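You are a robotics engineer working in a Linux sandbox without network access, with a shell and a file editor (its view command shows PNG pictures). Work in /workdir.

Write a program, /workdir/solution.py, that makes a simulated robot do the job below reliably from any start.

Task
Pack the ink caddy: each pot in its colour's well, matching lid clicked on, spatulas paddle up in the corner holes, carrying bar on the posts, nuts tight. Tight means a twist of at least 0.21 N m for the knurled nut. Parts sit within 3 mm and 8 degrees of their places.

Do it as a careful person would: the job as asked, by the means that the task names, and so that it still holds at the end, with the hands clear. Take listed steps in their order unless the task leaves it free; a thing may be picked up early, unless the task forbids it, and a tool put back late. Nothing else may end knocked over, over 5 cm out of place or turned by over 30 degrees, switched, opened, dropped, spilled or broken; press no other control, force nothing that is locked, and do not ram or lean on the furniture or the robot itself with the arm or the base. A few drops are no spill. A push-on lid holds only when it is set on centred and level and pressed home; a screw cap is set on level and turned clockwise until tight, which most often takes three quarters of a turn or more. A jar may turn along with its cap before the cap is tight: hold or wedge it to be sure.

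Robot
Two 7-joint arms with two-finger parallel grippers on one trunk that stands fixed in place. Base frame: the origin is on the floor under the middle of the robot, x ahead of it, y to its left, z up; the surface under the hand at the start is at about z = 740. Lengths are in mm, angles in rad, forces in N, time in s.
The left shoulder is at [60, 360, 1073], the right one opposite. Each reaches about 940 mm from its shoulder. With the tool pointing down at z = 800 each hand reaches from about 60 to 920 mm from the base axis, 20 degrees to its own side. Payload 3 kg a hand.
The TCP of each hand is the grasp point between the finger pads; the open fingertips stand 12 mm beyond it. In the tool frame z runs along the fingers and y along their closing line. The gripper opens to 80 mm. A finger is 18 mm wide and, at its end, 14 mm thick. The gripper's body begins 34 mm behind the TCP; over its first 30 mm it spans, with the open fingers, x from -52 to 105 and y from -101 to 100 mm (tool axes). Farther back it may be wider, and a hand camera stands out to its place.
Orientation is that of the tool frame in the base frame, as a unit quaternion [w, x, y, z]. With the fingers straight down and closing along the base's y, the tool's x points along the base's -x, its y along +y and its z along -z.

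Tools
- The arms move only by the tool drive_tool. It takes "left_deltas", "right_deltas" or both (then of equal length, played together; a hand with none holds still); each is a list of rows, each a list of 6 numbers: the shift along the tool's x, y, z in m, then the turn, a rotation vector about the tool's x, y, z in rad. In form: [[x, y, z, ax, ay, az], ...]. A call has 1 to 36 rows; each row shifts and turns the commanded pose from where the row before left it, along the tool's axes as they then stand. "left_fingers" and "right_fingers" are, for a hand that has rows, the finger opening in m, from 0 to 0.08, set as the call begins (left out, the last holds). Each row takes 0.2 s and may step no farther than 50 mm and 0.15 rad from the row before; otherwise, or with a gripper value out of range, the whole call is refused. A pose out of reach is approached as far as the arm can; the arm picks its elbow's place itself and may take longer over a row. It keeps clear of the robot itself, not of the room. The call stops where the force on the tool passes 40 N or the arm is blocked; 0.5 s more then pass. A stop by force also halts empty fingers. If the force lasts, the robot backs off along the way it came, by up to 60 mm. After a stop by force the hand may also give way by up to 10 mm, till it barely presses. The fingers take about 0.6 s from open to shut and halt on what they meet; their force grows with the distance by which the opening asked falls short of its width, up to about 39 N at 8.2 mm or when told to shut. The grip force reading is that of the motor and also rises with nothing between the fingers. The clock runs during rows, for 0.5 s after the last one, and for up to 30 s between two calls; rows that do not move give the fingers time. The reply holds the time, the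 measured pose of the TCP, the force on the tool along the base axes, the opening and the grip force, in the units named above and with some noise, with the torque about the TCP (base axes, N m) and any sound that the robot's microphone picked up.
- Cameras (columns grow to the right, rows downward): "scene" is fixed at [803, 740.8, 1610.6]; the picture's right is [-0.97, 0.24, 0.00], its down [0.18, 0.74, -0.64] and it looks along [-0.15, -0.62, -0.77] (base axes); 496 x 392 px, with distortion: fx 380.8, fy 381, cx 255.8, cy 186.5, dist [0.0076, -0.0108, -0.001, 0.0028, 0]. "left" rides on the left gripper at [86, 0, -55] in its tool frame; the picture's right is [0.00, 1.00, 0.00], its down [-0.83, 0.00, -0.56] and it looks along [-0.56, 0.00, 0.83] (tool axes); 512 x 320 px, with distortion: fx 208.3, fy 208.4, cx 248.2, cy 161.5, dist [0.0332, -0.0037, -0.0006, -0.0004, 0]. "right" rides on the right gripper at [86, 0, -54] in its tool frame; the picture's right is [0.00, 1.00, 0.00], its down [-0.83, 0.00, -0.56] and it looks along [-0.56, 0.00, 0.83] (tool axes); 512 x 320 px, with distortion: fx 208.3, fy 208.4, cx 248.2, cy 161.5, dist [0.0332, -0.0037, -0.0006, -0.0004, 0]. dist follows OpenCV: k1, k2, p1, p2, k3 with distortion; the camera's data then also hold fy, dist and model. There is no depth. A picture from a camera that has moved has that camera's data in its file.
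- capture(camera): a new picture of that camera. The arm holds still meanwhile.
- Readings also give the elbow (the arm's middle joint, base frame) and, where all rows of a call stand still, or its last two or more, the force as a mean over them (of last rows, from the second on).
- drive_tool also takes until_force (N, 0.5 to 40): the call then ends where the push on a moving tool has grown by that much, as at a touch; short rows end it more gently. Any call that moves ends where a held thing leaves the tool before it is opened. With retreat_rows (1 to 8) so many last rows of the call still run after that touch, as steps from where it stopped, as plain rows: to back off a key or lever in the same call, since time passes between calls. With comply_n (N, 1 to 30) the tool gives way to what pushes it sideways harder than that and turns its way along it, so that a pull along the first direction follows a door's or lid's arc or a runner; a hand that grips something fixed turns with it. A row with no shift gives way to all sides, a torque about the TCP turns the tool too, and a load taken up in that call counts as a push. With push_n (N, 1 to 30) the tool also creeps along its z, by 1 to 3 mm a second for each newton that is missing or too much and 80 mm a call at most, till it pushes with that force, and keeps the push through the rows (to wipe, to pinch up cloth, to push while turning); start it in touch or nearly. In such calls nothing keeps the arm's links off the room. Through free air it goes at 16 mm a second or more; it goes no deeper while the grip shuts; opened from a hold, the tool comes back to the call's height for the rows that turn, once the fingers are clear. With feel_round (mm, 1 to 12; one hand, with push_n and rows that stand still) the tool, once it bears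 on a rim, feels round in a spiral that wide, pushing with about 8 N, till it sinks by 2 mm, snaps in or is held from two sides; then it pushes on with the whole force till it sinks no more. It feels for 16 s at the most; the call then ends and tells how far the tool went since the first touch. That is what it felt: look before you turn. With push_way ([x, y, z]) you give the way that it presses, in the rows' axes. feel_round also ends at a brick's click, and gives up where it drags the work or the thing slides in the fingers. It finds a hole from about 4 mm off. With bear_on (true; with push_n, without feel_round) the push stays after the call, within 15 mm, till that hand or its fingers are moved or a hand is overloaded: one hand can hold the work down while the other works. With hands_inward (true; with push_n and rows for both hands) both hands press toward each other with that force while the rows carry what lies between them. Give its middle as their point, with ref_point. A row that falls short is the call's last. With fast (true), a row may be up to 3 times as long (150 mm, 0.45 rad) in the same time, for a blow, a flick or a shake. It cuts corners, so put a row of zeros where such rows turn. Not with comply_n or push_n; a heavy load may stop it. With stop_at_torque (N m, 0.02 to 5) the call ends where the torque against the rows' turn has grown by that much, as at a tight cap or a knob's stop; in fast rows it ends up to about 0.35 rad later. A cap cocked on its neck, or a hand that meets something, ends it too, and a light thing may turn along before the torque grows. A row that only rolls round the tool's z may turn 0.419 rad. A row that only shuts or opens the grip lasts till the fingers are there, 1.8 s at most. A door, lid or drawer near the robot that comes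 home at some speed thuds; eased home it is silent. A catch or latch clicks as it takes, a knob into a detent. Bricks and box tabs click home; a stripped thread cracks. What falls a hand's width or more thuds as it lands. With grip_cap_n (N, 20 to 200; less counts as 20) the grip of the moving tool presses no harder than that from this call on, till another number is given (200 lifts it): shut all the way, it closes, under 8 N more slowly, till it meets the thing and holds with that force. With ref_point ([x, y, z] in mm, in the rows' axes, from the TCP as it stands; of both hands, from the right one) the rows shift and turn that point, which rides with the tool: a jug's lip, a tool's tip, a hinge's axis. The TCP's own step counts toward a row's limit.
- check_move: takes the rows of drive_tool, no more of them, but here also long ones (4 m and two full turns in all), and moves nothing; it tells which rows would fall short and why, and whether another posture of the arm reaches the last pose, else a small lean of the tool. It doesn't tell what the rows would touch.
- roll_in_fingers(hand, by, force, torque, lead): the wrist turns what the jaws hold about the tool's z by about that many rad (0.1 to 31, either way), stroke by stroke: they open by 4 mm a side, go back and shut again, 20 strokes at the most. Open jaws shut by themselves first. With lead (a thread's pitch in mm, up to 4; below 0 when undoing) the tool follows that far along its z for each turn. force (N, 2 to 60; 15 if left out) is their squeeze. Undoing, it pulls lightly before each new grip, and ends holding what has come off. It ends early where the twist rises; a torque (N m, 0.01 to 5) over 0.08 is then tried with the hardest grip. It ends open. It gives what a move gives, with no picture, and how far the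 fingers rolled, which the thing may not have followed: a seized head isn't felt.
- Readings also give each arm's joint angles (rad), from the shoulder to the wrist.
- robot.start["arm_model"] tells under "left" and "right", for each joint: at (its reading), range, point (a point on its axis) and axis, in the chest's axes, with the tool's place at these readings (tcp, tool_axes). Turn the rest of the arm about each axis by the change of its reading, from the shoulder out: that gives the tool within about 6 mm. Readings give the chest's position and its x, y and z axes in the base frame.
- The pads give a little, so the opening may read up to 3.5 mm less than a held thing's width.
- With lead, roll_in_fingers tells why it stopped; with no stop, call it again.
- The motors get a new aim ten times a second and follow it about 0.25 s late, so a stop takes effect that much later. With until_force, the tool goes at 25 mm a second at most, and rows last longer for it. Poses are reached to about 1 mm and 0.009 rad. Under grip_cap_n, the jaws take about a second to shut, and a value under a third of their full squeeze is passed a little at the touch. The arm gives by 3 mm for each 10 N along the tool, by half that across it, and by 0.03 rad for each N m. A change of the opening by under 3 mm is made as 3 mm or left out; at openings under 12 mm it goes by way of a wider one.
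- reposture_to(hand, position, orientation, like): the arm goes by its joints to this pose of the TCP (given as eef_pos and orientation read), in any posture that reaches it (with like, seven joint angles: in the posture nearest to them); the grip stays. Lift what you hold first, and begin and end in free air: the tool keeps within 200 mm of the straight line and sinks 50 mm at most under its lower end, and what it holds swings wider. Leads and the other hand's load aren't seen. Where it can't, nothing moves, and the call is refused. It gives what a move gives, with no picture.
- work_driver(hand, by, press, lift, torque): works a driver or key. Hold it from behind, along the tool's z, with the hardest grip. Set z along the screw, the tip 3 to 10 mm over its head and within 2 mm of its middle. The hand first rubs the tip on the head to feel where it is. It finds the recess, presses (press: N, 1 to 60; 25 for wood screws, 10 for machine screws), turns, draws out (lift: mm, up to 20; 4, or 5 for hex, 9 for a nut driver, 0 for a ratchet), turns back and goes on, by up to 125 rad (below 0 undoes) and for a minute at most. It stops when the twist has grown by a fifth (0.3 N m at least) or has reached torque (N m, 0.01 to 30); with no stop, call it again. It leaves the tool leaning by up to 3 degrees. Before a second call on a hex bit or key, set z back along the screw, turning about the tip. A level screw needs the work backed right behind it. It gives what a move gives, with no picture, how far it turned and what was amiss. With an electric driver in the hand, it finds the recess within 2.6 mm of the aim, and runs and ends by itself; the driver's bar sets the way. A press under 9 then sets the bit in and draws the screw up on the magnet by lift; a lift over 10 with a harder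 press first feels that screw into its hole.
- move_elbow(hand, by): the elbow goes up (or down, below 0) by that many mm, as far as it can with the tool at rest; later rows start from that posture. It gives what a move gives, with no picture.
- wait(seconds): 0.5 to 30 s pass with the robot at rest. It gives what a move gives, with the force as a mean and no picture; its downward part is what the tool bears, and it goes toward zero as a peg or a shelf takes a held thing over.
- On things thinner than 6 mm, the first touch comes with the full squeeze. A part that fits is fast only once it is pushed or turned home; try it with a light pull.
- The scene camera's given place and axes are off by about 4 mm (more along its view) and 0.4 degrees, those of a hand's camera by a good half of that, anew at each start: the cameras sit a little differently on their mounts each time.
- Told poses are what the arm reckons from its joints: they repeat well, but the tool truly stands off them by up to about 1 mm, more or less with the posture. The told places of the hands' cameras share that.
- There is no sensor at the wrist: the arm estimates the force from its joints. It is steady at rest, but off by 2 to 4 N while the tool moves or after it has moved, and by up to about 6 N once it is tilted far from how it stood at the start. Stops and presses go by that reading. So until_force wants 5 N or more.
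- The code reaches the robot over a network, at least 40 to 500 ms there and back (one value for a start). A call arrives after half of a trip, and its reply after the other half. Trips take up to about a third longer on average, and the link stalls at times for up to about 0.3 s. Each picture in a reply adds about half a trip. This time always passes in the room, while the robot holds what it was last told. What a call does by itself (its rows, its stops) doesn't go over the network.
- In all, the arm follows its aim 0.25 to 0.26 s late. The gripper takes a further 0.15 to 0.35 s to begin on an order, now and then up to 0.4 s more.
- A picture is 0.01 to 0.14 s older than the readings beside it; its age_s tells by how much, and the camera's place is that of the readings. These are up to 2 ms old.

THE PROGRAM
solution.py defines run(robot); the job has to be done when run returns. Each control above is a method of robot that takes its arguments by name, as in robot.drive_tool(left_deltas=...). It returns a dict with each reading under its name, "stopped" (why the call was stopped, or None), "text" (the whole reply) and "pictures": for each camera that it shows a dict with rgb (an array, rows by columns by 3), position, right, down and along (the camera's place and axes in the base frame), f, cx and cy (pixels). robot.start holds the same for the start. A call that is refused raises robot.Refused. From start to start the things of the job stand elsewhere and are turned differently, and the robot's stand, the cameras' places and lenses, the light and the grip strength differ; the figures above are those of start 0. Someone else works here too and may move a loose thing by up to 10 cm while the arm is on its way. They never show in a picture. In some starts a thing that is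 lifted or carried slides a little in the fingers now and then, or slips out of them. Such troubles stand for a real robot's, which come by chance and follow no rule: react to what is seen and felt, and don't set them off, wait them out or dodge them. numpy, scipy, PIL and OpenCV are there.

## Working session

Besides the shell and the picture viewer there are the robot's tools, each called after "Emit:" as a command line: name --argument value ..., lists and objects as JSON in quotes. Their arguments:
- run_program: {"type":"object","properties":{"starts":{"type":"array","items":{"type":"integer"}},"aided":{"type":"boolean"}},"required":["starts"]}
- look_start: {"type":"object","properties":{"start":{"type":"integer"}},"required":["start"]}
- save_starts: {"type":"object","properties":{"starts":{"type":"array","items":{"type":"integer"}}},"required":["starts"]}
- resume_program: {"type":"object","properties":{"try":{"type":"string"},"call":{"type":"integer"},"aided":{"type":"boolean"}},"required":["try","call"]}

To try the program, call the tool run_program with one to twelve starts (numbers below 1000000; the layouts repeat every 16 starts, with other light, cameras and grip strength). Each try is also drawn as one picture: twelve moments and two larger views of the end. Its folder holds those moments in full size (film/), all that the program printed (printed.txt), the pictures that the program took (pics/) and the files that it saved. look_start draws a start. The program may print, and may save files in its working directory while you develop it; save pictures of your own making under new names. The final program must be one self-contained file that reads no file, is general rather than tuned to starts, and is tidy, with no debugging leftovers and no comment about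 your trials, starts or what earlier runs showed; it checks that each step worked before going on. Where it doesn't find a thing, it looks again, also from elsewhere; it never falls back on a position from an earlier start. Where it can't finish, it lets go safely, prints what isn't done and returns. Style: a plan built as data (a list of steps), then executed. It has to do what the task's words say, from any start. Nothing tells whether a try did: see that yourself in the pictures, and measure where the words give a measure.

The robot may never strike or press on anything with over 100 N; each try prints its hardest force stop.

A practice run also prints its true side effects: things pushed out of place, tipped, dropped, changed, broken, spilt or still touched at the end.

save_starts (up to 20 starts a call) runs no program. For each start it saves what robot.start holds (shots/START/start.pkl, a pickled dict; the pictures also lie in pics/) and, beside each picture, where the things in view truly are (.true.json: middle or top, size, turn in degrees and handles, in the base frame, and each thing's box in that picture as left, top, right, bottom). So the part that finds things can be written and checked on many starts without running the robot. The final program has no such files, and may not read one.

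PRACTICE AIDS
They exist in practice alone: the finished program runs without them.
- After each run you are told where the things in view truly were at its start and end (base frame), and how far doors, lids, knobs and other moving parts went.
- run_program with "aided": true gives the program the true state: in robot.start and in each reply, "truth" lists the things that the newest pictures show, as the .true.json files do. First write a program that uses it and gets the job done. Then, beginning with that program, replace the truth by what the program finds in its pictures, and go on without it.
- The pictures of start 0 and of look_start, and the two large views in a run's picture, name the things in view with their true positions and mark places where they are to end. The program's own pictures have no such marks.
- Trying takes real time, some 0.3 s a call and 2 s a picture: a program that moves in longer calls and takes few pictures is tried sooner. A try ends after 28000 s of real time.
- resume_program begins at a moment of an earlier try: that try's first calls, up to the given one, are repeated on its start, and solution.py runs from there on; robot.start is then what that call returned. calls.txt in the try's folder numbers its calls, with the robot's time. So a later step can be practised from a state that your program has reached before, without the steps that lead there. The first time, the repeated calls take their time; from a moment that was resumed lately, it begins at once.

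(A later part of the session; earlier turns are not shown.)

```bash
cd /workdir && cat src/c_sight.py
```

```text
# ---------------------------------------------------------------- the things and where they are

# A hold's middle is given with the thing turned by one of the yaws, so that x leads away from the
# camera and y is the closing line; the TCP stays above that middle by the lift, and the hand may
# roll about x by one of the rolls. Yaws, rolls and tilts are in degrees.
Hold = namedtuple("Hold", "cost middle yaws width lift rolls", defaults=[(0,)])
# sure: the support from which a fit counts; tilts: how it may be tilted when it is put aside.
Kind = namedtuple("Kind", "name shape holds round sure tilts", defaults=[(0, 8, 16, 30, 90, 95, 180)])
ALL_ROUND = range(0, 360, 10)
POTS = Kind("pot", POT, (Hold(0, (0, 0, 41), ALL_ROUND, 48, 0),), True, 0.36)
LIDS = Kind("lid", LID, (Hold(0, (0, 0, 6.5), ALL_ROUND, 54, 8),), True, 0.42)
NUTS = Kind("nut", NUT, (Hold(0, (0, 0, 10.5), ALL_ROUND, 29, 4.5),), True, 0.38)
SPATULAS = Kind("spatula", SPATULA, (
    *(Hold(0, (0, 0, 97), (yaw,), 18, 5) for yaw in (0, 180)),
    *(Hold(cost, (0, 0, z), ALL_ROUND, 12, 6) for cost, z in ((15, 62), (25, 40), (35, 14)))),
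    False, 0.28, (90,))
BARS = Kind("carrying bar", BAR, tuple(
    Hold(abs(x + 62) / 4, (x, 0, 5.5), (yaw,), *across)
    for x in (-62, -78, -124, -140, 0) for yaw in (90, 270)
    for across in ((24, 8.9, (0, 9, -9, 14, -14, 17, -17, 20, -20)), (11, 8, (90, -90)))),
    False, 0.45, (0, 7, 14, 20, 60))
COLOURS = {"red": (155, 45, 42), "yellow": (170, 135, 22), "blue": (50, 72, 130),
           "green": (42, 100, 54), "black": (38, 36, 35), "pink": (165, 85, 115)}
PAINT = {POTS: [Shape().ring(14, 49), Shape().ring(24, 28, face=0, wall=True)],
         LIDS: [Shape().ring(16, 13), Shape().ring(16, 6, face=-1)]}
WELL_PAINT = [Shape().ring(28.2, DECK)]
CELL = 4.0


def tumbles(yaw_step, tilt_step, bases=((0, 0, 0),), tilts=180):
    """Rows of turns, each of which tips a thing over step by step in one direction."""
    return [[upright(0, 0, 0, yaw * DEG) @ pose(turn=(0, tilt * DEG, 0)) @ pose(turn=np.multiply(base, DEG))
             for tilt in np.arange(-tilts, tilts, tilt_step)]
            for base in bases for yaw in range(0, 180, yaw_step)]


TUMBLES = {POTS: tumbles(15, 15), LIDS: tumbles(20, 10), NUTS: tumbles(30, 22.5),
           SPATULAS: tumbles(6, 6, [(0, 0, 0), (0, 0, 90)]),
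           BARS: tumbles(3, 3, [(0, 0, 90), (-69.3, -69.3, -69.3)], 45)}


class Thing:
    """Something on the table.

    Its pose is None as long as it has to be looked for; haunts are poses that it had or was to have.
    """

    halo = 1.0

    def __init__(self, shape, frame=None, kind=None, colour=None):
        self.shape, self.pose, self.kind, self.colour = shape, frame, kind, colour
        self.packed, self.haunts = False, []

    def __str__(self):
        return " ".join(filter(None, (self.colour, self.kind.name)))

    def lose(self):
        self.haunts.append(self.pose)
        self.pose, self.packed = None, False

    def distance(self, points):
        return self.shape.distance(apply(inverse(self.pose), points))


def middle_of(shape, frame):
    points = apply(frame, shape.edges[:, 0])
    return (points.max(axis=0) + points.min(axis=0)) / 2


def lowest(shape, frame):
    return apply(frame, shape.edges[:, 0])[:, 2].min()


def settled(shape, frame, at, floor):
    """The shape, turned as in the frame, with its middle over a place and its foot on a floor."""
    return pose((*(at - middle_of(shape, frame)[:2]), floor - lowest(shape, frame))) @ frame


def untwisted(frame):
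    """A round thing's pose without a turn about its own axis, and upright if it nearly is."""
    if tilt_of(frame) < 0.08:
        return pose(frame[:3, 3])
    return upright(*frame[:3, 3], np.arctan2(frame[1, 2], frame[0, 2])) @ pose(turn=(0, tilt_of(frame), 0))


def unlike(thing, one, other):
    """Whether a thing is turned so differently in two poses that it looks different."""
    axes = slice(2 * thing.kind.round, 3)
    return np.abs((one[:3, axes] * other[:3, axes]).sum(axis=0)).min() < 0.92 or one[:3, 2] @ other[:3, 2] < 0


def nearest_views(views, at, count=4):
    ends = np.array([at, at + 20 * UP])
    return sorted((view for view in views if view.shows(ends).all()),
                  key=lambda view: norm(view.eye - at))[:count]


def tint(rgb):
    """The hue as a vector that is short for grey, and that gloss changes little."""
    chroma = rgb - np.mean(rgb)
    return chroma / (norm(chroma) + 0.1 * np.mean(rgb) + 4)


def colour_misfit(names, views, frame, paint):
    """How unlike each named colour the painted rings of a thing look."""
    misfits = []
    for ring in paint:
        points = apply(frame, ring.edges[:, 0])
        normals = ring.edges[:, 2:].sum(axis=1) @ frame[:3, :3].T
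        samples = []
        for view in nearest_views(views, points.mean(axis=0), 5):
            seen = view.shows(points) & ((normals * unit(view.eye - points)).sum(axis=1) > 0.3)
            if seen.sum() > 2:
                samples.append(np.median(view.sample(view.rgb, view.pixels(points[seen])), axis=0))
        if samples:
            shade = tint(np.median(samples, axis=0))
            misfits.append([norm(shade - tint(np.array(COLOURS[name]))) for name in names])
    return np.mean(misfits, axis=0) if misfits else np.ones(len(names))


def find_caddy(view, middle, half, yaws):
    guess = Chart([view], middle, half, 3).match(CADDY.top(), BOARD_Z, yaws=yaws)[0][0]
    return fit(CADDY, guess, [view], (6, 6, 4, 0.01, 0.01, 0.04), reaches=(6, 4, 3, 2, 1.5, 1.5))


def calibrate(views, caddy):
    """How a hand's camera sits on its mount, and the caddy's pose, from views of the caddy."""
    sights = []
    for view in views:
        found = find_caddy(view, caddy[:2, 3], (200, 200), [yaw_of(caddy)])
        if found.support > 0.4 and apart(found.pose, caddy) < 20:
            points = view.outline(CADDY, found.pose)[0]
            sights.append((view, apply(inverse(found.pose), points), view.pixels(points)))
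    if len(sights) < 3:
        raise Trouble("the caddy is not seen from enough sides")

    def poses(x):
        return pose(3 * x[:3], 0.005 * x[3:6]), caddy @ upright(*(x[6:] * (30, 30, 0.3, 0.05)))

    def misses(x):
        mount, frame = poses(x)
        parts = [x]
        for view, points, pixels in sights:
            view.set_mount(mount)
            miss = view.pixels(apply(frame, points)) - pixels
            parts.append(8 * miss.ravel() / np.sqrt(len(points)))
        return np.hstack(parts)

    solution = least_squares(misses, np.zeros(10))
    if solution.cost > 40:
        raise Trouble("the views of the caddy disagree")
    return poses(solution.x)


class Bench:
    """What is known of the table: the board, the caddy, the fixtures and the loose things."""

    def __init__(self):
        self.board, self.caddy, self.fixtures = Thing(BOARD), Thing(CADDY), []
        self.things = [Thing(kind.shape, None, kind, colour) for kind in (POTS, LIDS) for colour in COLOURS]
        self.things += [Thing(kind.shape, None, kind) for kind in [BARS] + 2 * [NUTS] + 4 * [SPATULAS]]

    def all_of(self, kind):
        return [thing for thing in self.things if thing.kind is kind]

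    def missing(self):
        return [thing for thing in self.things if thing.pose is None]

    def around(self, at, radius, but=None):
        """The caddy, fixtures and things that come within about the radius of a place."""
        return [thing for thing in [self.caddy] + self.fixtures + self.things
                if thing is not but and thing.pose is not None
                and thing.distance(np.array([[at[0], at[1], thing.pose[2, 3]]]))[0] < radius]

    def floor_gap(self, points):
        return np.minimum(self.board.distance(points), points[..., 2] - TABLE_Z)

    def floors(self, at):
        """The heights on which something at this place can stand."""
        outside = (np.abs(apply(inverse(self.board.pose), (*at[:2], 0))[:2]) - BOARD_HALF).max()
        return [z for z, possible in ((BOARD_Z, outside < 8), (TABLE_Z, outside > -8)) if possible]

    def clearance(self, points, but=None):
        """For each set of points, the room to the nearest thing."""
        flat = points.reshape(-1, 3)
        middle, span = (flat.max(axis=0) + flat.min(axis=0)) / 2, norm(np.ptp(flat, axis=0)[:2]) / 2
        room = np.full(points.shape[:-2], 20.0)
        for thing in self.around(middle, span + 20, but):
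            room = np.minimum(room, thing.distance(points).min(axis=-1))
        return room

    def move_caddy(self, frame):
        for thing in self.things:
            if thing.packed:
                thing.pose = frame @ inverse(self.caddy.pose) @ thing.pose
        self.caddy.pose = frame

    def measure_caddy(self, view):
        """Updates the caddy from one picture; returns whether it is seen near where it was."""
        others = self.around(self.caddy.pose[:3, 3], 260, self.caddy)
        for shifts in (lattice((0, 1), (0, 1), (0, 1)), lattice((15, 2.5), (15, 2.5), (0, 1))):
            guess = upright(*self.caddy.pose[:2, 3], BOARD_Z, yaw_of(self.caddy.pose))
            guess = search(CADDY, [guess], shifts, [view], others)[0]
            found = fit(CADDY, guess, [view], (2, 2, 0.5, 0.001, 0.001, 0.01), others)
            if found.support > 0.4 and found.count > 40:
                self.move_caddy(found.pose)
                return True
        return False

    def trace_caddy(self, views):
        """Searches far and wide for a caddy that has been moved; returns whether it is found."""
        yaws = yaw_of(self.caddy.pose) + np.arange(-44, 45, 2) * DEG
        chart = Chart(views, self.caddy.pose[:2, 3], (300, 340), 3)
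        self.move_caddy(chart.match(CADDY.top(), BOARD_Z, yaws=yaws)[0][0])
        return any([self.measure_caddy(view) for view in views])

    def measure(self, thing, guesses, views, span=5.0):
        """The best fit of a thing that rests near one of the guesses."""
        kind, at = thing.kind, middle_of(thing.shape, guesses[0])
        views = nearest_views(views, at)
        others = self.around(at, 90, thing)
        fits = []
        for guess in search(kind.shape, guesses, lattice((span, 1.25), (span, 1.25), (0, 1)), views, others,
                            count=1 + len(guesses) // 12):
            sway = 0.15 if tilt_of(guess) > 0.1 else 0.004
            leeway = (2, 2, 0.4, sway, sway, {SPATULAS: 0.3, BARS: 0.03}.get(kind, sway))
            foot = guess[:3, 3] if tilt_of(guess) < 0.1 else middle_of(kind.shape, guess)
            fits.append(fit(kind.shape, guess, views, leeway, others, pose(foot)))
        best = max(fits, key=lambda found: found.support)
        return best._replace(pose=untwisted(best.pose)) if kind.round else best

    def candidates(self, kind, chart):
        """Groups of poses, each for one place that may hold a thing of this kind."""
        if kind in (POTS, LIDS, BARS):
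            yaws = np.arange(0, 180, 2) * DEG if kind is BARS else [0.0]
            for z in (BOARD_Z, TABLE_Z) + (BOARD_Z + 8,) * (kind is BARS):
                for frame, score in chart.match(kind.shape.top(), z, 14, yaws):
                    if score > 0.45 and (kind is BARS or z in self.floors(frame[:2, 3])):
                        yield [frame]
            return
        for at in chart.ochre_spots(BOARD_Z + 8, 14, 30):
            if kind is SPATULAS:
                yield [upright(*at, BOARD_Z, yaw * DEG) for yaw in range(0, 180, 30)]
            else:
                turns = [upright(0, 0, 0, yaw * DEG) @ pose(turn=(0, tilt * DEG, 0))
                         for tilt in (0, 25, 45, 90, 180) for yaw in range(0, 360 if tilt % 180 else 1, 30)]
                yield [settled(NUT, turn, at, z) for z in self.floors(at) for turn in turns]

    def relief(self, spots, but=None):
        """The heights of the table, or of what is known to stand on it, at places in a list."""
        heights = np.full(len(spots), TABLE_Z)
        for thing in [self.board] + self.around(spots.mean(axis=0), np.inf, but):
            corners = apply(thing.pose, thing.shape.corners())
            low, high = corners.min(axis=0), corners.max(axis=0)
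            near = ((spots > low) & (spots < high))[:, :2].all(axis=1)
            levels = np.arange(high[2], low[2], -2)
            inside = thing.distance(spots[near, None] * (1, 1, 0) + levels[:, None] * UP) < 0.5
            heights[near] = np.maximum(heights[near], (inside * levels).max(axis=1))
        return heights

    def resting_poses(self, kind, at, half):
        """For each turn of a thing: its pose at the place, and the shifts after which it could rest."""
        corners = kind.shape.edges[:, 0] - middle_of(kind.shape, np.eye(4))
        margin, count = int(norm(corners, axis=1).max() / CELL) + 2, 2 * int(half / CELL) + 1
        far = (margin + count // 2) * CELL
        shifts = lattice((far, CELL), (far, CELL), (0, 1))
        side = count + 2 * margin
        relief = minimum_filter(self.relief(at + shifts).reshape(side, side), 2) - at[2]
        shifts = shifts.reshape(side, side, 3)[margin:-margin, margin:-margin]
        for turns in TUMBLES[kind]:
            heights = np.full((len(turns), count, count), -np.inf)
            for height, turn in zip(heights, turns):
                for x, y, z in apply(turn, corners):
                    row, column = margin + round(y / CELL), margin + round(x / CELL)
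                    np.maximum(height, relief[row:row + count, column:column + count] - z, out=height)
            stable = heights <= minimum_filter(heights, (3, 1, 1), mode="wrap")
            for height, turn, where in zip(heights, turns, stable):
                if where.any():
                    frame = pose(at) @ turn @ pose(-middle_of(kind.shape, np.eye(4)))
                    yield frame, shifts[where] + height[where][:, None] * UP

    def refine(self, thing, guess, views):
        """The fit of a thing near a guess, however it may be tilted."""
        middle = pose(middle_of(thing.shape, np.eye(4)))
        others = self.around(apply(guess, middle[:3, 3]), 160, thing)
        guess = search(thing.shape, [guess], lattice((3, 1.5), (3, 1.5), (4.5, 1.5)), views, others)[0]
        leeway = (2, 2, 2, 0.15, 0.15, 0.4 if thing.kind is SPATULAS else 0.15)
        found = fit(thing.shape, guess, views, leeway, others, guess @ middle, (4, 4, 3, 2, 1.5, 1.5))
        if thing.kind.round:
            flipped = found.pose @ middle @ pose(turn=(np.pi, 0, 0)) @ inverse(middle)
            flipped = fit(thing.shape, flipped, views, leeway, others, flipped @ middle)
            found = max(found, flipped, key=lambda found: (found.support - 0.4) * found.count)
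        return found._replace(support=found.support - self.doubt(thing, found.pose, views))

    def doubt(self, thing, frame, views):
        """How much speaks against a pose: no room there, nothing to rest on, the wrong colour."""
        middle, rim = middle_of(thing.shape, frame), apply(frame, thing.shape.edges[:, 0])
        points = np.vstack([rim, (rim + middle) / 2])
        room = self.floor_gap(points)
        for other in self.around(middle, 160, thing):
            room = np.minimum(room, other.distance(points))
        doubt = 1.5 * (room < -4.5).mean() + 0.02 * np.clip(room.min() - 4, 0, 10)
        if thing.colour:
            doubt += 2 * max(colour_misfit([thing.colour], views, frame, PAINT[thing.kind])[0] - 0.45, 0)
        return doubt

    def rummage(self, thing, views, at, half=130):
        """Fits of a thing that lies anyhow and on anything around a place, the best first."""
        ranked, guesses = [], []
        for frame, shifts in self.resting_poses(thing.kind, at, half):
            scores = sweep(thing.shape, frame, shifts, views)
            ranked += [(scores[i], pose(shifts[i]) @ frame) for i in np.argsort(-scores)[:8]]
        for _, frame in sorted(ranked, key=lambda entry: -entry[0]):
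            middle = middle_of(thing.shape, frame)
            near = [other for other, there in guesses if norm(middle - there) < 12]
            if len(guesses) < 30 and len(near) < 3 and all(unlike(thing, frame, other) for other in near):
                guesses.append((frame, middle))
        frames = [frame for frame, _ in guesses] + [frame for frame in thing.haunts[-4:] if apart(frame, pose(at)) < half]
        return sorted((self.refine(thing, frame, views) for frame in frames), key=lambda found: -found.support)

    def is_vacant(self, shape, frame):
        at = middle_of(shape, frame)
        return all(thing in self.fixtures and shape is not NUT or thing.distance(at[None])[0] > 6
                   and thing.distance(np.array([[*at[:2], thing.pose[2, 3] + 6]]))[0] > 6
                   for thing in self.around(at, 30))

    def spot(self, kind, chart):
        """Gives the missing things of a kind the poses that the chart shows for them."""
        missing = [thing for thing in self.all_of(kind) if thing.pose is None]
        fits = [self.measure(missing[0], group, chart.views, 7.5)
                for group in self.candidates(kind, chart) if self.is_vacant(kind.shape, group[0])]
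        frames = []
        for found in sorted(fits, key=lambda found: -found.support):
            if found.support > kind.sure and all(apart(found.pose, frame) > 22 for frame in frames):
                frames.append(found.pose)
        frames = frames[:len(missing)]
        costs = np.zeros((len(frames), len(missing)))
        if kind in PAINT:
            for row, frame in zip(costs, frames):
                row += colour_misfit([thing.colour for thing in missing], chart.views, frame, PAINT[kind])
        for row, column in zip(*linear_sum_assignment(costs)):
            if costs[row, column] < 0.6:
                missing[column].pose = frames[row]
                self.note_fixtures(missing[column])

    def note_fixtures(self, thing):
        """Adds the stand that a spatula is found in, or the rests under the bar."""
        frame = upright(*thing.pose[:2, 3], BOARD_Z, yaw_of(thing.pose))
        found = []
        if thing.kind is SPATULAS and tilt_of(thing.pose) < 0.2:
            found = [Thing(STAND, frame)]
        if thing.kind is BARS and abs(thing.pose[2, 3] - BOARD_Z - 8) < 3:
            found = [Thing(REST, frame @ pose((0, y, 0))) for y in (-96, 96)]
        self.fixtures += [new for new in found if all(apart(new.pose, old.pose) > 8 for old in self.fixtures)]

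    def check(self, views, at, radius, but=None):
        """Measures the loose things that these pictures show near a place, or marks them lost."""
        for thing in self.around(at, radius, but):
            if thing.kind and not thing.packed:
                middle = middle_of(thing.shape, thing.pose)
                others = self.around(middle, 90, thing)
                clear = [view for view in views if norm(view.eye - middle) < 380
                         and view.shows(apply(thing.pose, thing.shape.top()[:, 0]), others).mean() > 0.7]
                if clear:
                    found = self.measure(thing, [thing.pose], clear)
                    if found.support > 0.8 * thing.kind.sure:
                        thing.pose = found.pose
                    elif found.count:
                        thing.lose()

    def take_stock(self, views, middle, half):
        chart = Chart(views, middle[:2], half)
        for kind in (POTS, LIDS, BARS, SPATULAS, NUTS):
            if any(thing.kind is kind for thing in self.missing()):
                self.spot(kind, chart)


class Terrain:
    """The heights all over the table, to find ways on which a load can stay low."""

    def __init__(self, bench, load):
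        spots = bench.board.pose[:3, 3] + lattice((150 * CELL, CELL), (210 * CELL, CELL), (0, 1))
        self.heights = bench.relief(spots, load).clip(BOARD_Z).reshape(421, 301).astype(np.float32)
        self.spots = spots[:, :2].reshape(421, 301, 2)

    def spread(self, radius):
        disc = cv2.getStructuringElement(cv2.MORPH_ELLIPSE, (2 * int(radius / CELL) + 1,) * 2)
        return cv2.dilate(self.heights, disc)

    def gaps(self, points):
        """For each set of points, how high it is above what lies under it or close by."""
        ground = View.sample(self.spread(12), (points[..., :2] - self.spots[0, 0]) / CELL, cv2.INTER_NEAREST)
        return (points[..., 2] - ground.clip(BOARD_Z)).min(axis=-1)

    def route(self, start, end, shoulder):
        """A line between two places that leads round high things and stays within reach."""
        spots = self.spots[::3, ::3]
        climb = np.maximum(self.spread(48), self.spread(100) - 70)[::3, ::3] - BOARD_Z
        cost = 1 + 0.1 * climb + (np.abs(norm(spots - shoulder[:2], axis=2) - 540) - 220).clip(0)
        first, last = (np.unravel_index(norm(spots - at, axis=2).argmin(), cost.shape) for at in (start, end))
        steps = [step for step in product((-1, 0, 1), repeat=2) if any(step)]
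        ahead = np.full(cost.shape, np.inf)
        ahead[last] = 0
        for _ in range(sum(cost.shape)):
            ahead = np.min([ahead] + [np.roll(ahead, step, (0, 1)) + norm(step) * cost for step in steps], axis=0)
        cells = [first]
        while cells[-1] != last:
            cells.append(min((tuple(np.add(cells[-1], step)) for step in steps), key=ahead.__getitem__))
        line = uniform_filter1d(np.array([spots[cell] for cell in cells]), 5, axis=0, mode="nearest")
        return np.vstack([start, line[1:-1], end])
```

```bash
cd /workdir && sed -n 1,330p src/d_job.py
```

```text
# ---------------------------------------------------------------- the work

# frame: where a thing is to stand, on the caddy, on a pot or else in the base frame; entry: how far
# above that it begins to engage; turns: the ways it may be turned there, each with its cost;
# coaxial: whether the tool has to be on the thing's axis.
Place = namedtuple("Place", "on frame entry turns coaxial", defaults=[False])
Grasp = namedtuple("Grasp", "cost arm way tool")
Step = namedtuple("Step", "stage action thing place")

ANY_WAY = [(0, upright(0, 0, 0, yaw * DEG)) for yaw in range(0, 360, 10)]
LENGTHWISE = ANY_WAY[::18]
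LENGTHWISE_FIRST = LENGTHWISE + [(30, turn) for _, turn in ANY_WAY]
LOOK_HEIGHT, HOVER = 65, 12
MOST_LEAN, FLOOR_GAP, HEADROOM = 56 * DEG, 2.2, 15
CONVINCING, LEAN_COST = 0.47, 0.4 / DEG
LID_SEAT, NUT_SEAT = 42.5, SHOULDER + 11
NUT_PITCH = 1.25


def loose(width):
    """The opening with which the fingers pass a thing, a spatula's paddle included."""
    return max(width, 17) + 9


def hold_frame(thing, hold):
    return untwisted(thing.pose) if hold.yaws is ALL_ROUND else thing.pose


class Packer:
    """Finds the things and does the steps of the job."""

    def __init__(self, robot):
        self.robot, self.bench = robot, Bench()
        self.arms = [Arm(robot, side) for side in ("right", "left")]
        self.held, self.grip, self.width = None, None, 0
        self.wells = {}

    # ------------------------------------------------------------ looking

    def use(self, arm):
        for other in self.arms:
            if other is not arm:
                other.park()
        self.arm = arm
        arm.unwind()

    def look_at(self, target, twist, distance):
        self.arm.travel(self.arm.viewpoint(target, twist, distance), within=10, opening=80)
        return self.arm.look()

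    def locate_caddy(self):
        """Looks for the caddy in the first pictures, then from above the table."""
        def views():
            yield [View(picture) for picture in self.robot.start["pictures"].values()]
            for arm in self.arms:
                self.use(arm)
                yield [self.look_at(np.array([x, 150 * arm.outward, TABLE_Z]), 45, 350) for x in (480, 720)]

        for group in views():
            found = max((find_caddy(view, (650, 0), (450, 650), np.arange(0, 360, 4) * DEG)
                         for view in group), key=lambda found: found.support * (found.count > 300))
            if found.support > 0.5:
                return upright(*found.pose[:2, 3], BOARD_Z, yaw_of(found.pose))
        raise Trouble("the caddy is not found")

    def calibrate_arm(self):
        """Calibrates the arm's camera on the caddy; returns the pictures that this took."""
        bench, arm = self.bench, self.arm
        for twists in ((135, 45, -45, -135), (-120, -40, 40, 120)):
            target = bench.caddy.pose[:3, 3] + (0, 30 * arm.outward, DECK)
            views, lenses = [], []
            for twist, distance in zip(twists, (190, 150, 190, 150)):
                views.append(self.look_at(target, twist, distance))
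                lenses.append(inverse(arm.tool) @ views[-1].told)
            try:
                arm.mount, bench.caddy.pose = calibrate(views, bench.caddy.pose)
            except Trouble:
                found = find_caddy(views[-2], target[:2], (300, 350), np.arange(0, 360, 4) * DEG)
                bench.caddy.pose = upright(*found.pose[:2, 3], BOARD_Z, yaw_of(found.pose))
                continue
            arm.lens = np.mean(lenses, axis=0)
            for view in views:
                view.set_mount(arm.mount)
            return views
        raise Trouble(f"the {arm.side} camera cannot be calibrated")

    def side_views(self, twists=(-60, 45, 120)):
        """Pictures of the arm's side of the board and of the table in front of it."""
        middle, side = self.bench.caddy.pose[:3, 3], self.arm.outward
        targets = ((0, 320 * side, 20), (0, 320 * side, 20), (-190, 100 * side, 10))
        return [self.look_at(middle + target, twist, 240) for target, twist in zip(targets, twists)]

    def survey(self):
        bench, views = self.bench, []
        bench.caddy.pose = self.locate_caddy()
        for arm in self.arms:
            self.use(arm)
            views += self.calibrate_arm() + self.side_views()
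        middle = bench.caddy.pose[:3, 3]
        guess = Chart(views, middle[:2], (450, 650), 3).match(
            BOARD.top(), TABLE_Z, yaws=np.arange(-30, 31) * DEG)[0][0]
        board = fit(BOARD, guess, views, (5, 5, 0, 0, 0, 0.02), reaches=(6, 4, 2, 2))
        if board.support < 0.3:
            raise Trouble("the board is not found")
        bench.board.pose = board.pose
        misfits = [colour_misfit(COLOURS, views, bench.caddy.pose @ pose((*well, 0)), WELL_PAINT)
                   for well in WELLS]
        self.wells = {list(COLOURS)[index]: well
                      for well, index in zip(WELLS, linear_sum_assignment(misfits)[1])}
        bench.take_stock(views, middle - (50, 0, 0), (320, 560))
        self.hunt()

    def look_round(self, at, twists, distance):
        """Pictures of a place from those of the given sides that an arm can reach."""
        self.use(min(self.arms, key=lambda arm: max(norm((at - arm.shoulder)[:2]), 720) + (arm is not self.arm)))
        arm, views = self.arm, []
        for twist in sorted(twists, reverse=bool(arm.twist(arm.tool) * arm.outward > 0)):
            if arm.spare_reach(arm.viewpoint(at, twist, distance)) > -5:
                with suppress(Trouble):
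                    views.append(self.look_at(at, twist, distance))
        return views

    def follow_caddy(self):
        """Makes sure of the caddy's place, and searches for it if it has been moved."""
        bench, at = self.bench, self.bench.caddy.pose[:3, 3] + DECK * UP
        views = self.look_round(at, (45,), 200)
        if not any(map(bench.measure_caddy, views)):
            views += self.look_round(at, (-60, 135), 260)
            if not views or not bench.trace_caddy(views):
                raise Impasse("the caddy is not found")

    def pin_down(self, thing, fits):
        """Takes a closer look at the best of the fits, and adopts what that bears out."""
        at = middle_of(thing.shape, fits[0].pose)
        views = self.look_round(at, (-50, 45, 135), max(110, TRAVEL_Z - at[2]))
        fits = [self.bench.refine(thing, found.pose, views) for found in fits[:6]
                if views and norm(middle_of(thing.shape, found.pose) - at) < 40]
        best = max(fits, key=lambda found: found.support, default=None)
        if best and best.support > max(CONVINCING, thing.kind.sure + 0.08):
            thing.pose = untwisted(best.pose) if thing.kind.round else best.pose

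    def hunt(self):
        """Looks for what is missing: where it was last seen, then ever farther from there."""
        bench, visited = self.bench, []
        tiles = list(apply(bench.board.pose, lattice((220, 220), (480, 240), (0, 1))))
        while bench.missing():
            wanted = bench.missing()[0]
            first = middle_of(wanted.shape, (wanted.haunts or [bench.caddy.pose])[-1])
            spots = [spot for spot in [first] + sorted(tiles, key=lambda tile: norm(tile - first))
                     if all(norm((spot - old)[:2]) > 40 for old in visited)]
            if not spots:
                raise Impasse(f"the {wanted} is not found")
            at = np.append(spots[0][:2], BOARD_Z + 20)
            visited.append(at)
            views = self.look_round(at, (-100, 0, 100), 220)
            bench.check(views, at, 200)
            for thing in bench.missing() if views else []:
                fits = bench.rummage(thing, views, at)
                if fits[0].support > max(0.8 * CONVINCING, thing.kind.sure):
                    self.pin_down(thing, fits)

    def measure_grip(self, view):
        """Finds from a picture how the held thing sits in the fingers, and whether it has slid."""
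        tool, thing = self.arm.tool, self.held
        others = self.bench.around(tool[:3, 3], 60, thing)
        still = fit(thing.shape, tool @ self.grip, [view], (0.5, 0.3, 0.4, 0.005, 0.008, 0.02), others, tool)
        swung = [tool @ pose(turn=(0, angle * DEG, 0)) @ self.grip for angle in range(-36, 37, 3)]
        shifts = lattice((9, 1), (0, 1), (12, 1)) @ tool[:3, :3].T
        slid = [fit(thing.shape, start, [view], (1, 0.3, 1.5, 0.01, 0.04, 0.02), others, tool)
                for start in search(thing.shape, swung, shifts, [view], others, count=3)]
        best = max([still] + slid, key=lambda found: found.support + 0.1 * (found is still))
        if best.support > thing.kind.sure:
            self.grip = inverse(tool) @ best.pose

    # ------------------------------------------------------------ choosing how to hold things

    def rate(self, arm, tools, width, thing, drop=0):
        """What each tool pose costs in lean, turn, reach and room; infinite where it won't do.

        drop says how far the thing may still be above the floor when the fingers touch that.
        """
        costs = np.full(len(tools), np.inf)
        spare = np.array([arm.spare_reach(tool) for tool in tools])
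        usable = np.flatnonzero(spare > 0)
        if len(usable):
            hand = hand_points(loose(width))
            points = np.array([apply(tools[i], hand) for i in usable])
            drawn = points + DRAW * np.array([way_out(tools[i]) for i in usable])[:, None]
            room = self.bench.clearance(np.hstack([points, drawn]), thing)
            gap = (self.bench.floor_gap(points) + drop * (hand[:, 2] > 0)).min(axis=1)
            scrape = (FLOOR_GAP - self.bench.floor_gap(points).min(axis=1)).clip(0)
            twists = np.array([arm.twist(tools[i]) for i in usable]) - arm.twist(arm.tool)
            leans = np.array([lean_of(tools[i]) for i in usable])
            cost = (LEAN_COST * leans + 0.02 * abs(twists) / DEG + 0.15 * (25 - spare[usable]).clip(0)
                    + 3 * (9 - room).clip(0) + 60 * (2.2 - room).clip(0) + 5 * scrape)
            costs[usable] = np.where((room > 0) & (gap > 0.7), cost, np.inf)
        return costs

    def grasp_tool(self, thing, hold, yaw, lean, roll):
        """The tool's pose for a hold, as much higher as the floor calls for and the pads allow."""
        tool = hold_frame(thing, hold) @ upright(0, 0, 0, yaw * DEG) @ tool_pose(hold.middle, 0, lean * DEG, roll * DEG)
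        finger = finger_points(loose(hold.width))
        fingers = apply(tool, np.vstack([finger, finger * (1, -1, 1)]))
        pad_depth = np.abs(way_out(tool) @ tool[:3, :3]) @ (9, 0, 12)
        lifts = np.linspace(hold.lift, max(hold.lift, pad_depth - 2.4), 12)
        gaps = self.bench.floor_gap(fingers + lifts[:, None, None] * way_out(tool)).min(axis=1)
        return backed(tool, lifts[np.minimum(gaps, FLOOR_GAP).argmax()])

    @staticmethod
    def styles(thing):
        """Groups of ways to grip a thing that differ in their yaw only, each with its least cost."""
        groups = []
        leans = range(-176, 180, 8 if tilt_of(thing.pose) < 0.1 else 4)
        for hold in thing.kind.holds:
            frames = {yaw: hold_frame(thing, hold) @ upright(0, 0, 0, yaw * DEG) for yaw in hold.yaws}
            for lean, roll in product(leans, hold.rolls):
                hand = tool_pose(hold.middle, 0, lean * DEG, roll * DEG)
                slants = {yaw: lean_of(frame @ hand) for yaw, frame in frames.items()}
                ways = [(hold, yaw, lean, roll) for yaw, slant in slants.items() if slant < MOST_LEAN]
                if ways:
                    groups.append((hold.cost + LEAN_COST * min(slants.values()), ways))
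        return sorted(groups, key=lambda group: group[0])

    def grasps(self, thing, ways):
        """For each arm that can grip a thing in one of these ways, the best of them."""
        hold, tools = ways[0][0], [self.grasp_tool(thing, *way) for way in ways]
        cramped = thing.distance(np.array([apply(tool, HAND_BODY) for tool in tools])).min(axis=1) < 4
        for arm in [] if cramped.all() else self.arms:
            costs = np.where(cramped, np.inf, self.rate(arm, tools, hold.width, thing))
            best = costs.argmin()
            yield Grasp(costs[best] + hold.cost + 5 * (arm is not self.arm), arm, ways[best], tools[best])

    @staticmethod
    def grip_from(tool, thing, way):
        """How a thing sits in the fingers once they have shut on it and centred it."""
        hold, yaw = way[:2]
        grip = inverse(tool) @ thing.pose @ upright(0, 0, 0, yaw * DEG * thing.kind.round)
        return pose((0, -apply(grip, hold.middle[2] * UP)[1], 0)) @ grip

    @staticmethod
    def goal(thing, place, turn):
        frame = place.frame if place.on is None else place.on.pose @ place.frame
        if tilt_of(turn) < 0.01:
            return frame @ turn
        return settled(thing.shape, frame @ turn, frame[:2, 3], frame[2, 3])

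    def placing(self, arm, thing, grip, width, place):
        """The cost of setting a thing down, and the best turn for that."""
        back = inverse(grip)
        options = [(extra, turn) for extra, turn in place.turns if lean_of(turn @ back) < MOST_LEAN]
        askew = norm(grip[:2, 3]) > 1.7 or max(lean_of(back), tilt_of(thing.pose)) > 3.5 * DEG
        if not options or place.coaxial and askew:
            return np.inf, None
        extras, turns = zip(*options)
        tools = [self.goal(thing, place, turn) @ back for turn in turns]
        costs = self.rate(arm, tools, width, thing, drop=0 if place.entry else 6) + extras
        return costs.min(), turns[costs.argmin()]

    def choose(self, thing, places):
        """The best grasp to take a thing to one of the places, and that place; or None."""
        least, best = np.inf, None
        for bound, ways in self.styles(thing) if places else []:
            if bound > least:
                break
            for grasp, (rank, place) in product(self.grasps(thing, ways), enumerate(places)):
                cost = grasp.cost + 2 * rank
                if cost < least:
                    grip = self.grip_from(grasp.tool, thing, grasp.way)
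                    cost += self.placing(grasp.arm, thing, grip, grasp.way[0].width, place)[0]
                if cost < least:
                    least, best = cost, (grasp, place)
        return best

    def free_places(self, thing):
        """Roomy places for a thing on the board or just before it, the handiest first."""
        bench, kind, ranked = self.bench, thing.kind, []
        tilts = sorted({way * tilt for tilt in kind.tilts for way in (1, -1)})
        side_up = inverse(untwisted(thing.pose)) @ thing.pose if kind is SPATULAS else np.eye(4)
        turns = [(abs(tilt) * (0.2 + kind.round), turn @ pose(turn=(0, tilt * DEG, 0)) @ side_up)
                 for tilt in tilts for _, turn in (LENGTHWISE if kind is BARS else ANY_WAY[::2])]
        wanted = 45.0 if kind.round else 100.0
        yaw = wrap(yaw_of(bench.board.pose), np.pi)
        foot = apply(upright(0, 0, 0, yaw), (POT if kind is SPATULAS else kind.shape).edges[:, 0]) * (1, 1, 0)
        shifts = lattice((330, 15), (420, 15), (0, 1))
        spots = apply(upright(*bench.board.pose[:3, 3], yaw), shifts[shifts[:, 0] < BOARD_HALF[0]])
        spots = spots[[all(norm((spot - arm.shoulder)[:2]) < 780 for arm in self.arms) for spot in spots]]
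        points = spots[:, None] + foot[::3]
        outside = (np.abs(apply(inverse(bench.board.pose), points)[..., :2]) - BOARD_HALF).max(axis=-1)
        for z, fits in ((BOARD_Z, outside.max(axis=1) < -8), (TABLE_Z, outside.min(axis=1) > 35)):
            room = np.full(fits.sum(), wanted)
            for other in bench.around(bench.board.pose[:3, 3], 900, thing):
                room = np.minimum(room, other.distance(points[fits] + (BOARD_HEIGHT + 3) * UP).min(axis=1))
            ranked += [(norm(spot[:2] - thing.pose[:2, 3]) + 360 * (1 - free / wanted), upright(*spot[:2], z, yaw))
                       for spot, free in zip(spots[fits], room) if free > wanted / 3]
        ranked.sort(key=lambda entry: entry[0])
        stands = [Place(None, stand.pose, STAND_HEIGHT, ANY_WAY) for stand in bench.fixtures
                  if kind is SPATULAS and stand.shape is STAND and bench.around(stand.pose[:3, 3], 20) == [stand]]
        return stands + [Place(None, frame, 0, turns) for _, frame in ranked[:40:5]]

    # ------------------------------------------------------------ picking and placing

    def approach(self, thing, grasp):
        """Brings a hand over a thing and looks; returns the grasp if all is still as planned."""
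        bench, width = self.bench, grasp.way[0].width
        self.use(grasp.arm)
        self.arm.travel(backed(grasp.tool, LOOK_HEIGHT), opening=loose(width) + 12)
        view = self.arm.look()
        found = bench.measure(thing, [thing.pose], [view], 7.5)
        if found.support < 0.8 * thing.kind.sure:
            thing.lose()
            return None
        thing.pose = found.pose
        bench.check([view], grasp.tool[:3, 3], 150, thing)
        tool = self.grasp_tool(thing, *grasp.way)
        if apart(tool, grasp.tool) > 12 or norm(turn_of(inverse(tool) @ grasp.tool)) > 0.4 or bench.missing():
            return None
        return grasp._replace(tool=tool) if np.isfinite(self.rate(self.arm, [tool], width, thing)[0]) else None

    def holds(self):
        return abs(self.arm.opening - self.width + 1) < 3.5 and not self.arm.emptied

    def pick(self, thing, grasp):
        arm, self.width = self.arm, grasp.way[0].width
        arm.move(backed(grasp.tool, LOOK_HEIGHT - 15), opening=loose(self.width))
        arm.drive(backed(grasp.tool, DRAW), grasp.tool, step=4.5, until_force=7)
        if arm.tool[2, 3] > grasp.tool[2, 3] + 3:
            raise Trouble(f"the hand met something above the {thing}")
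```

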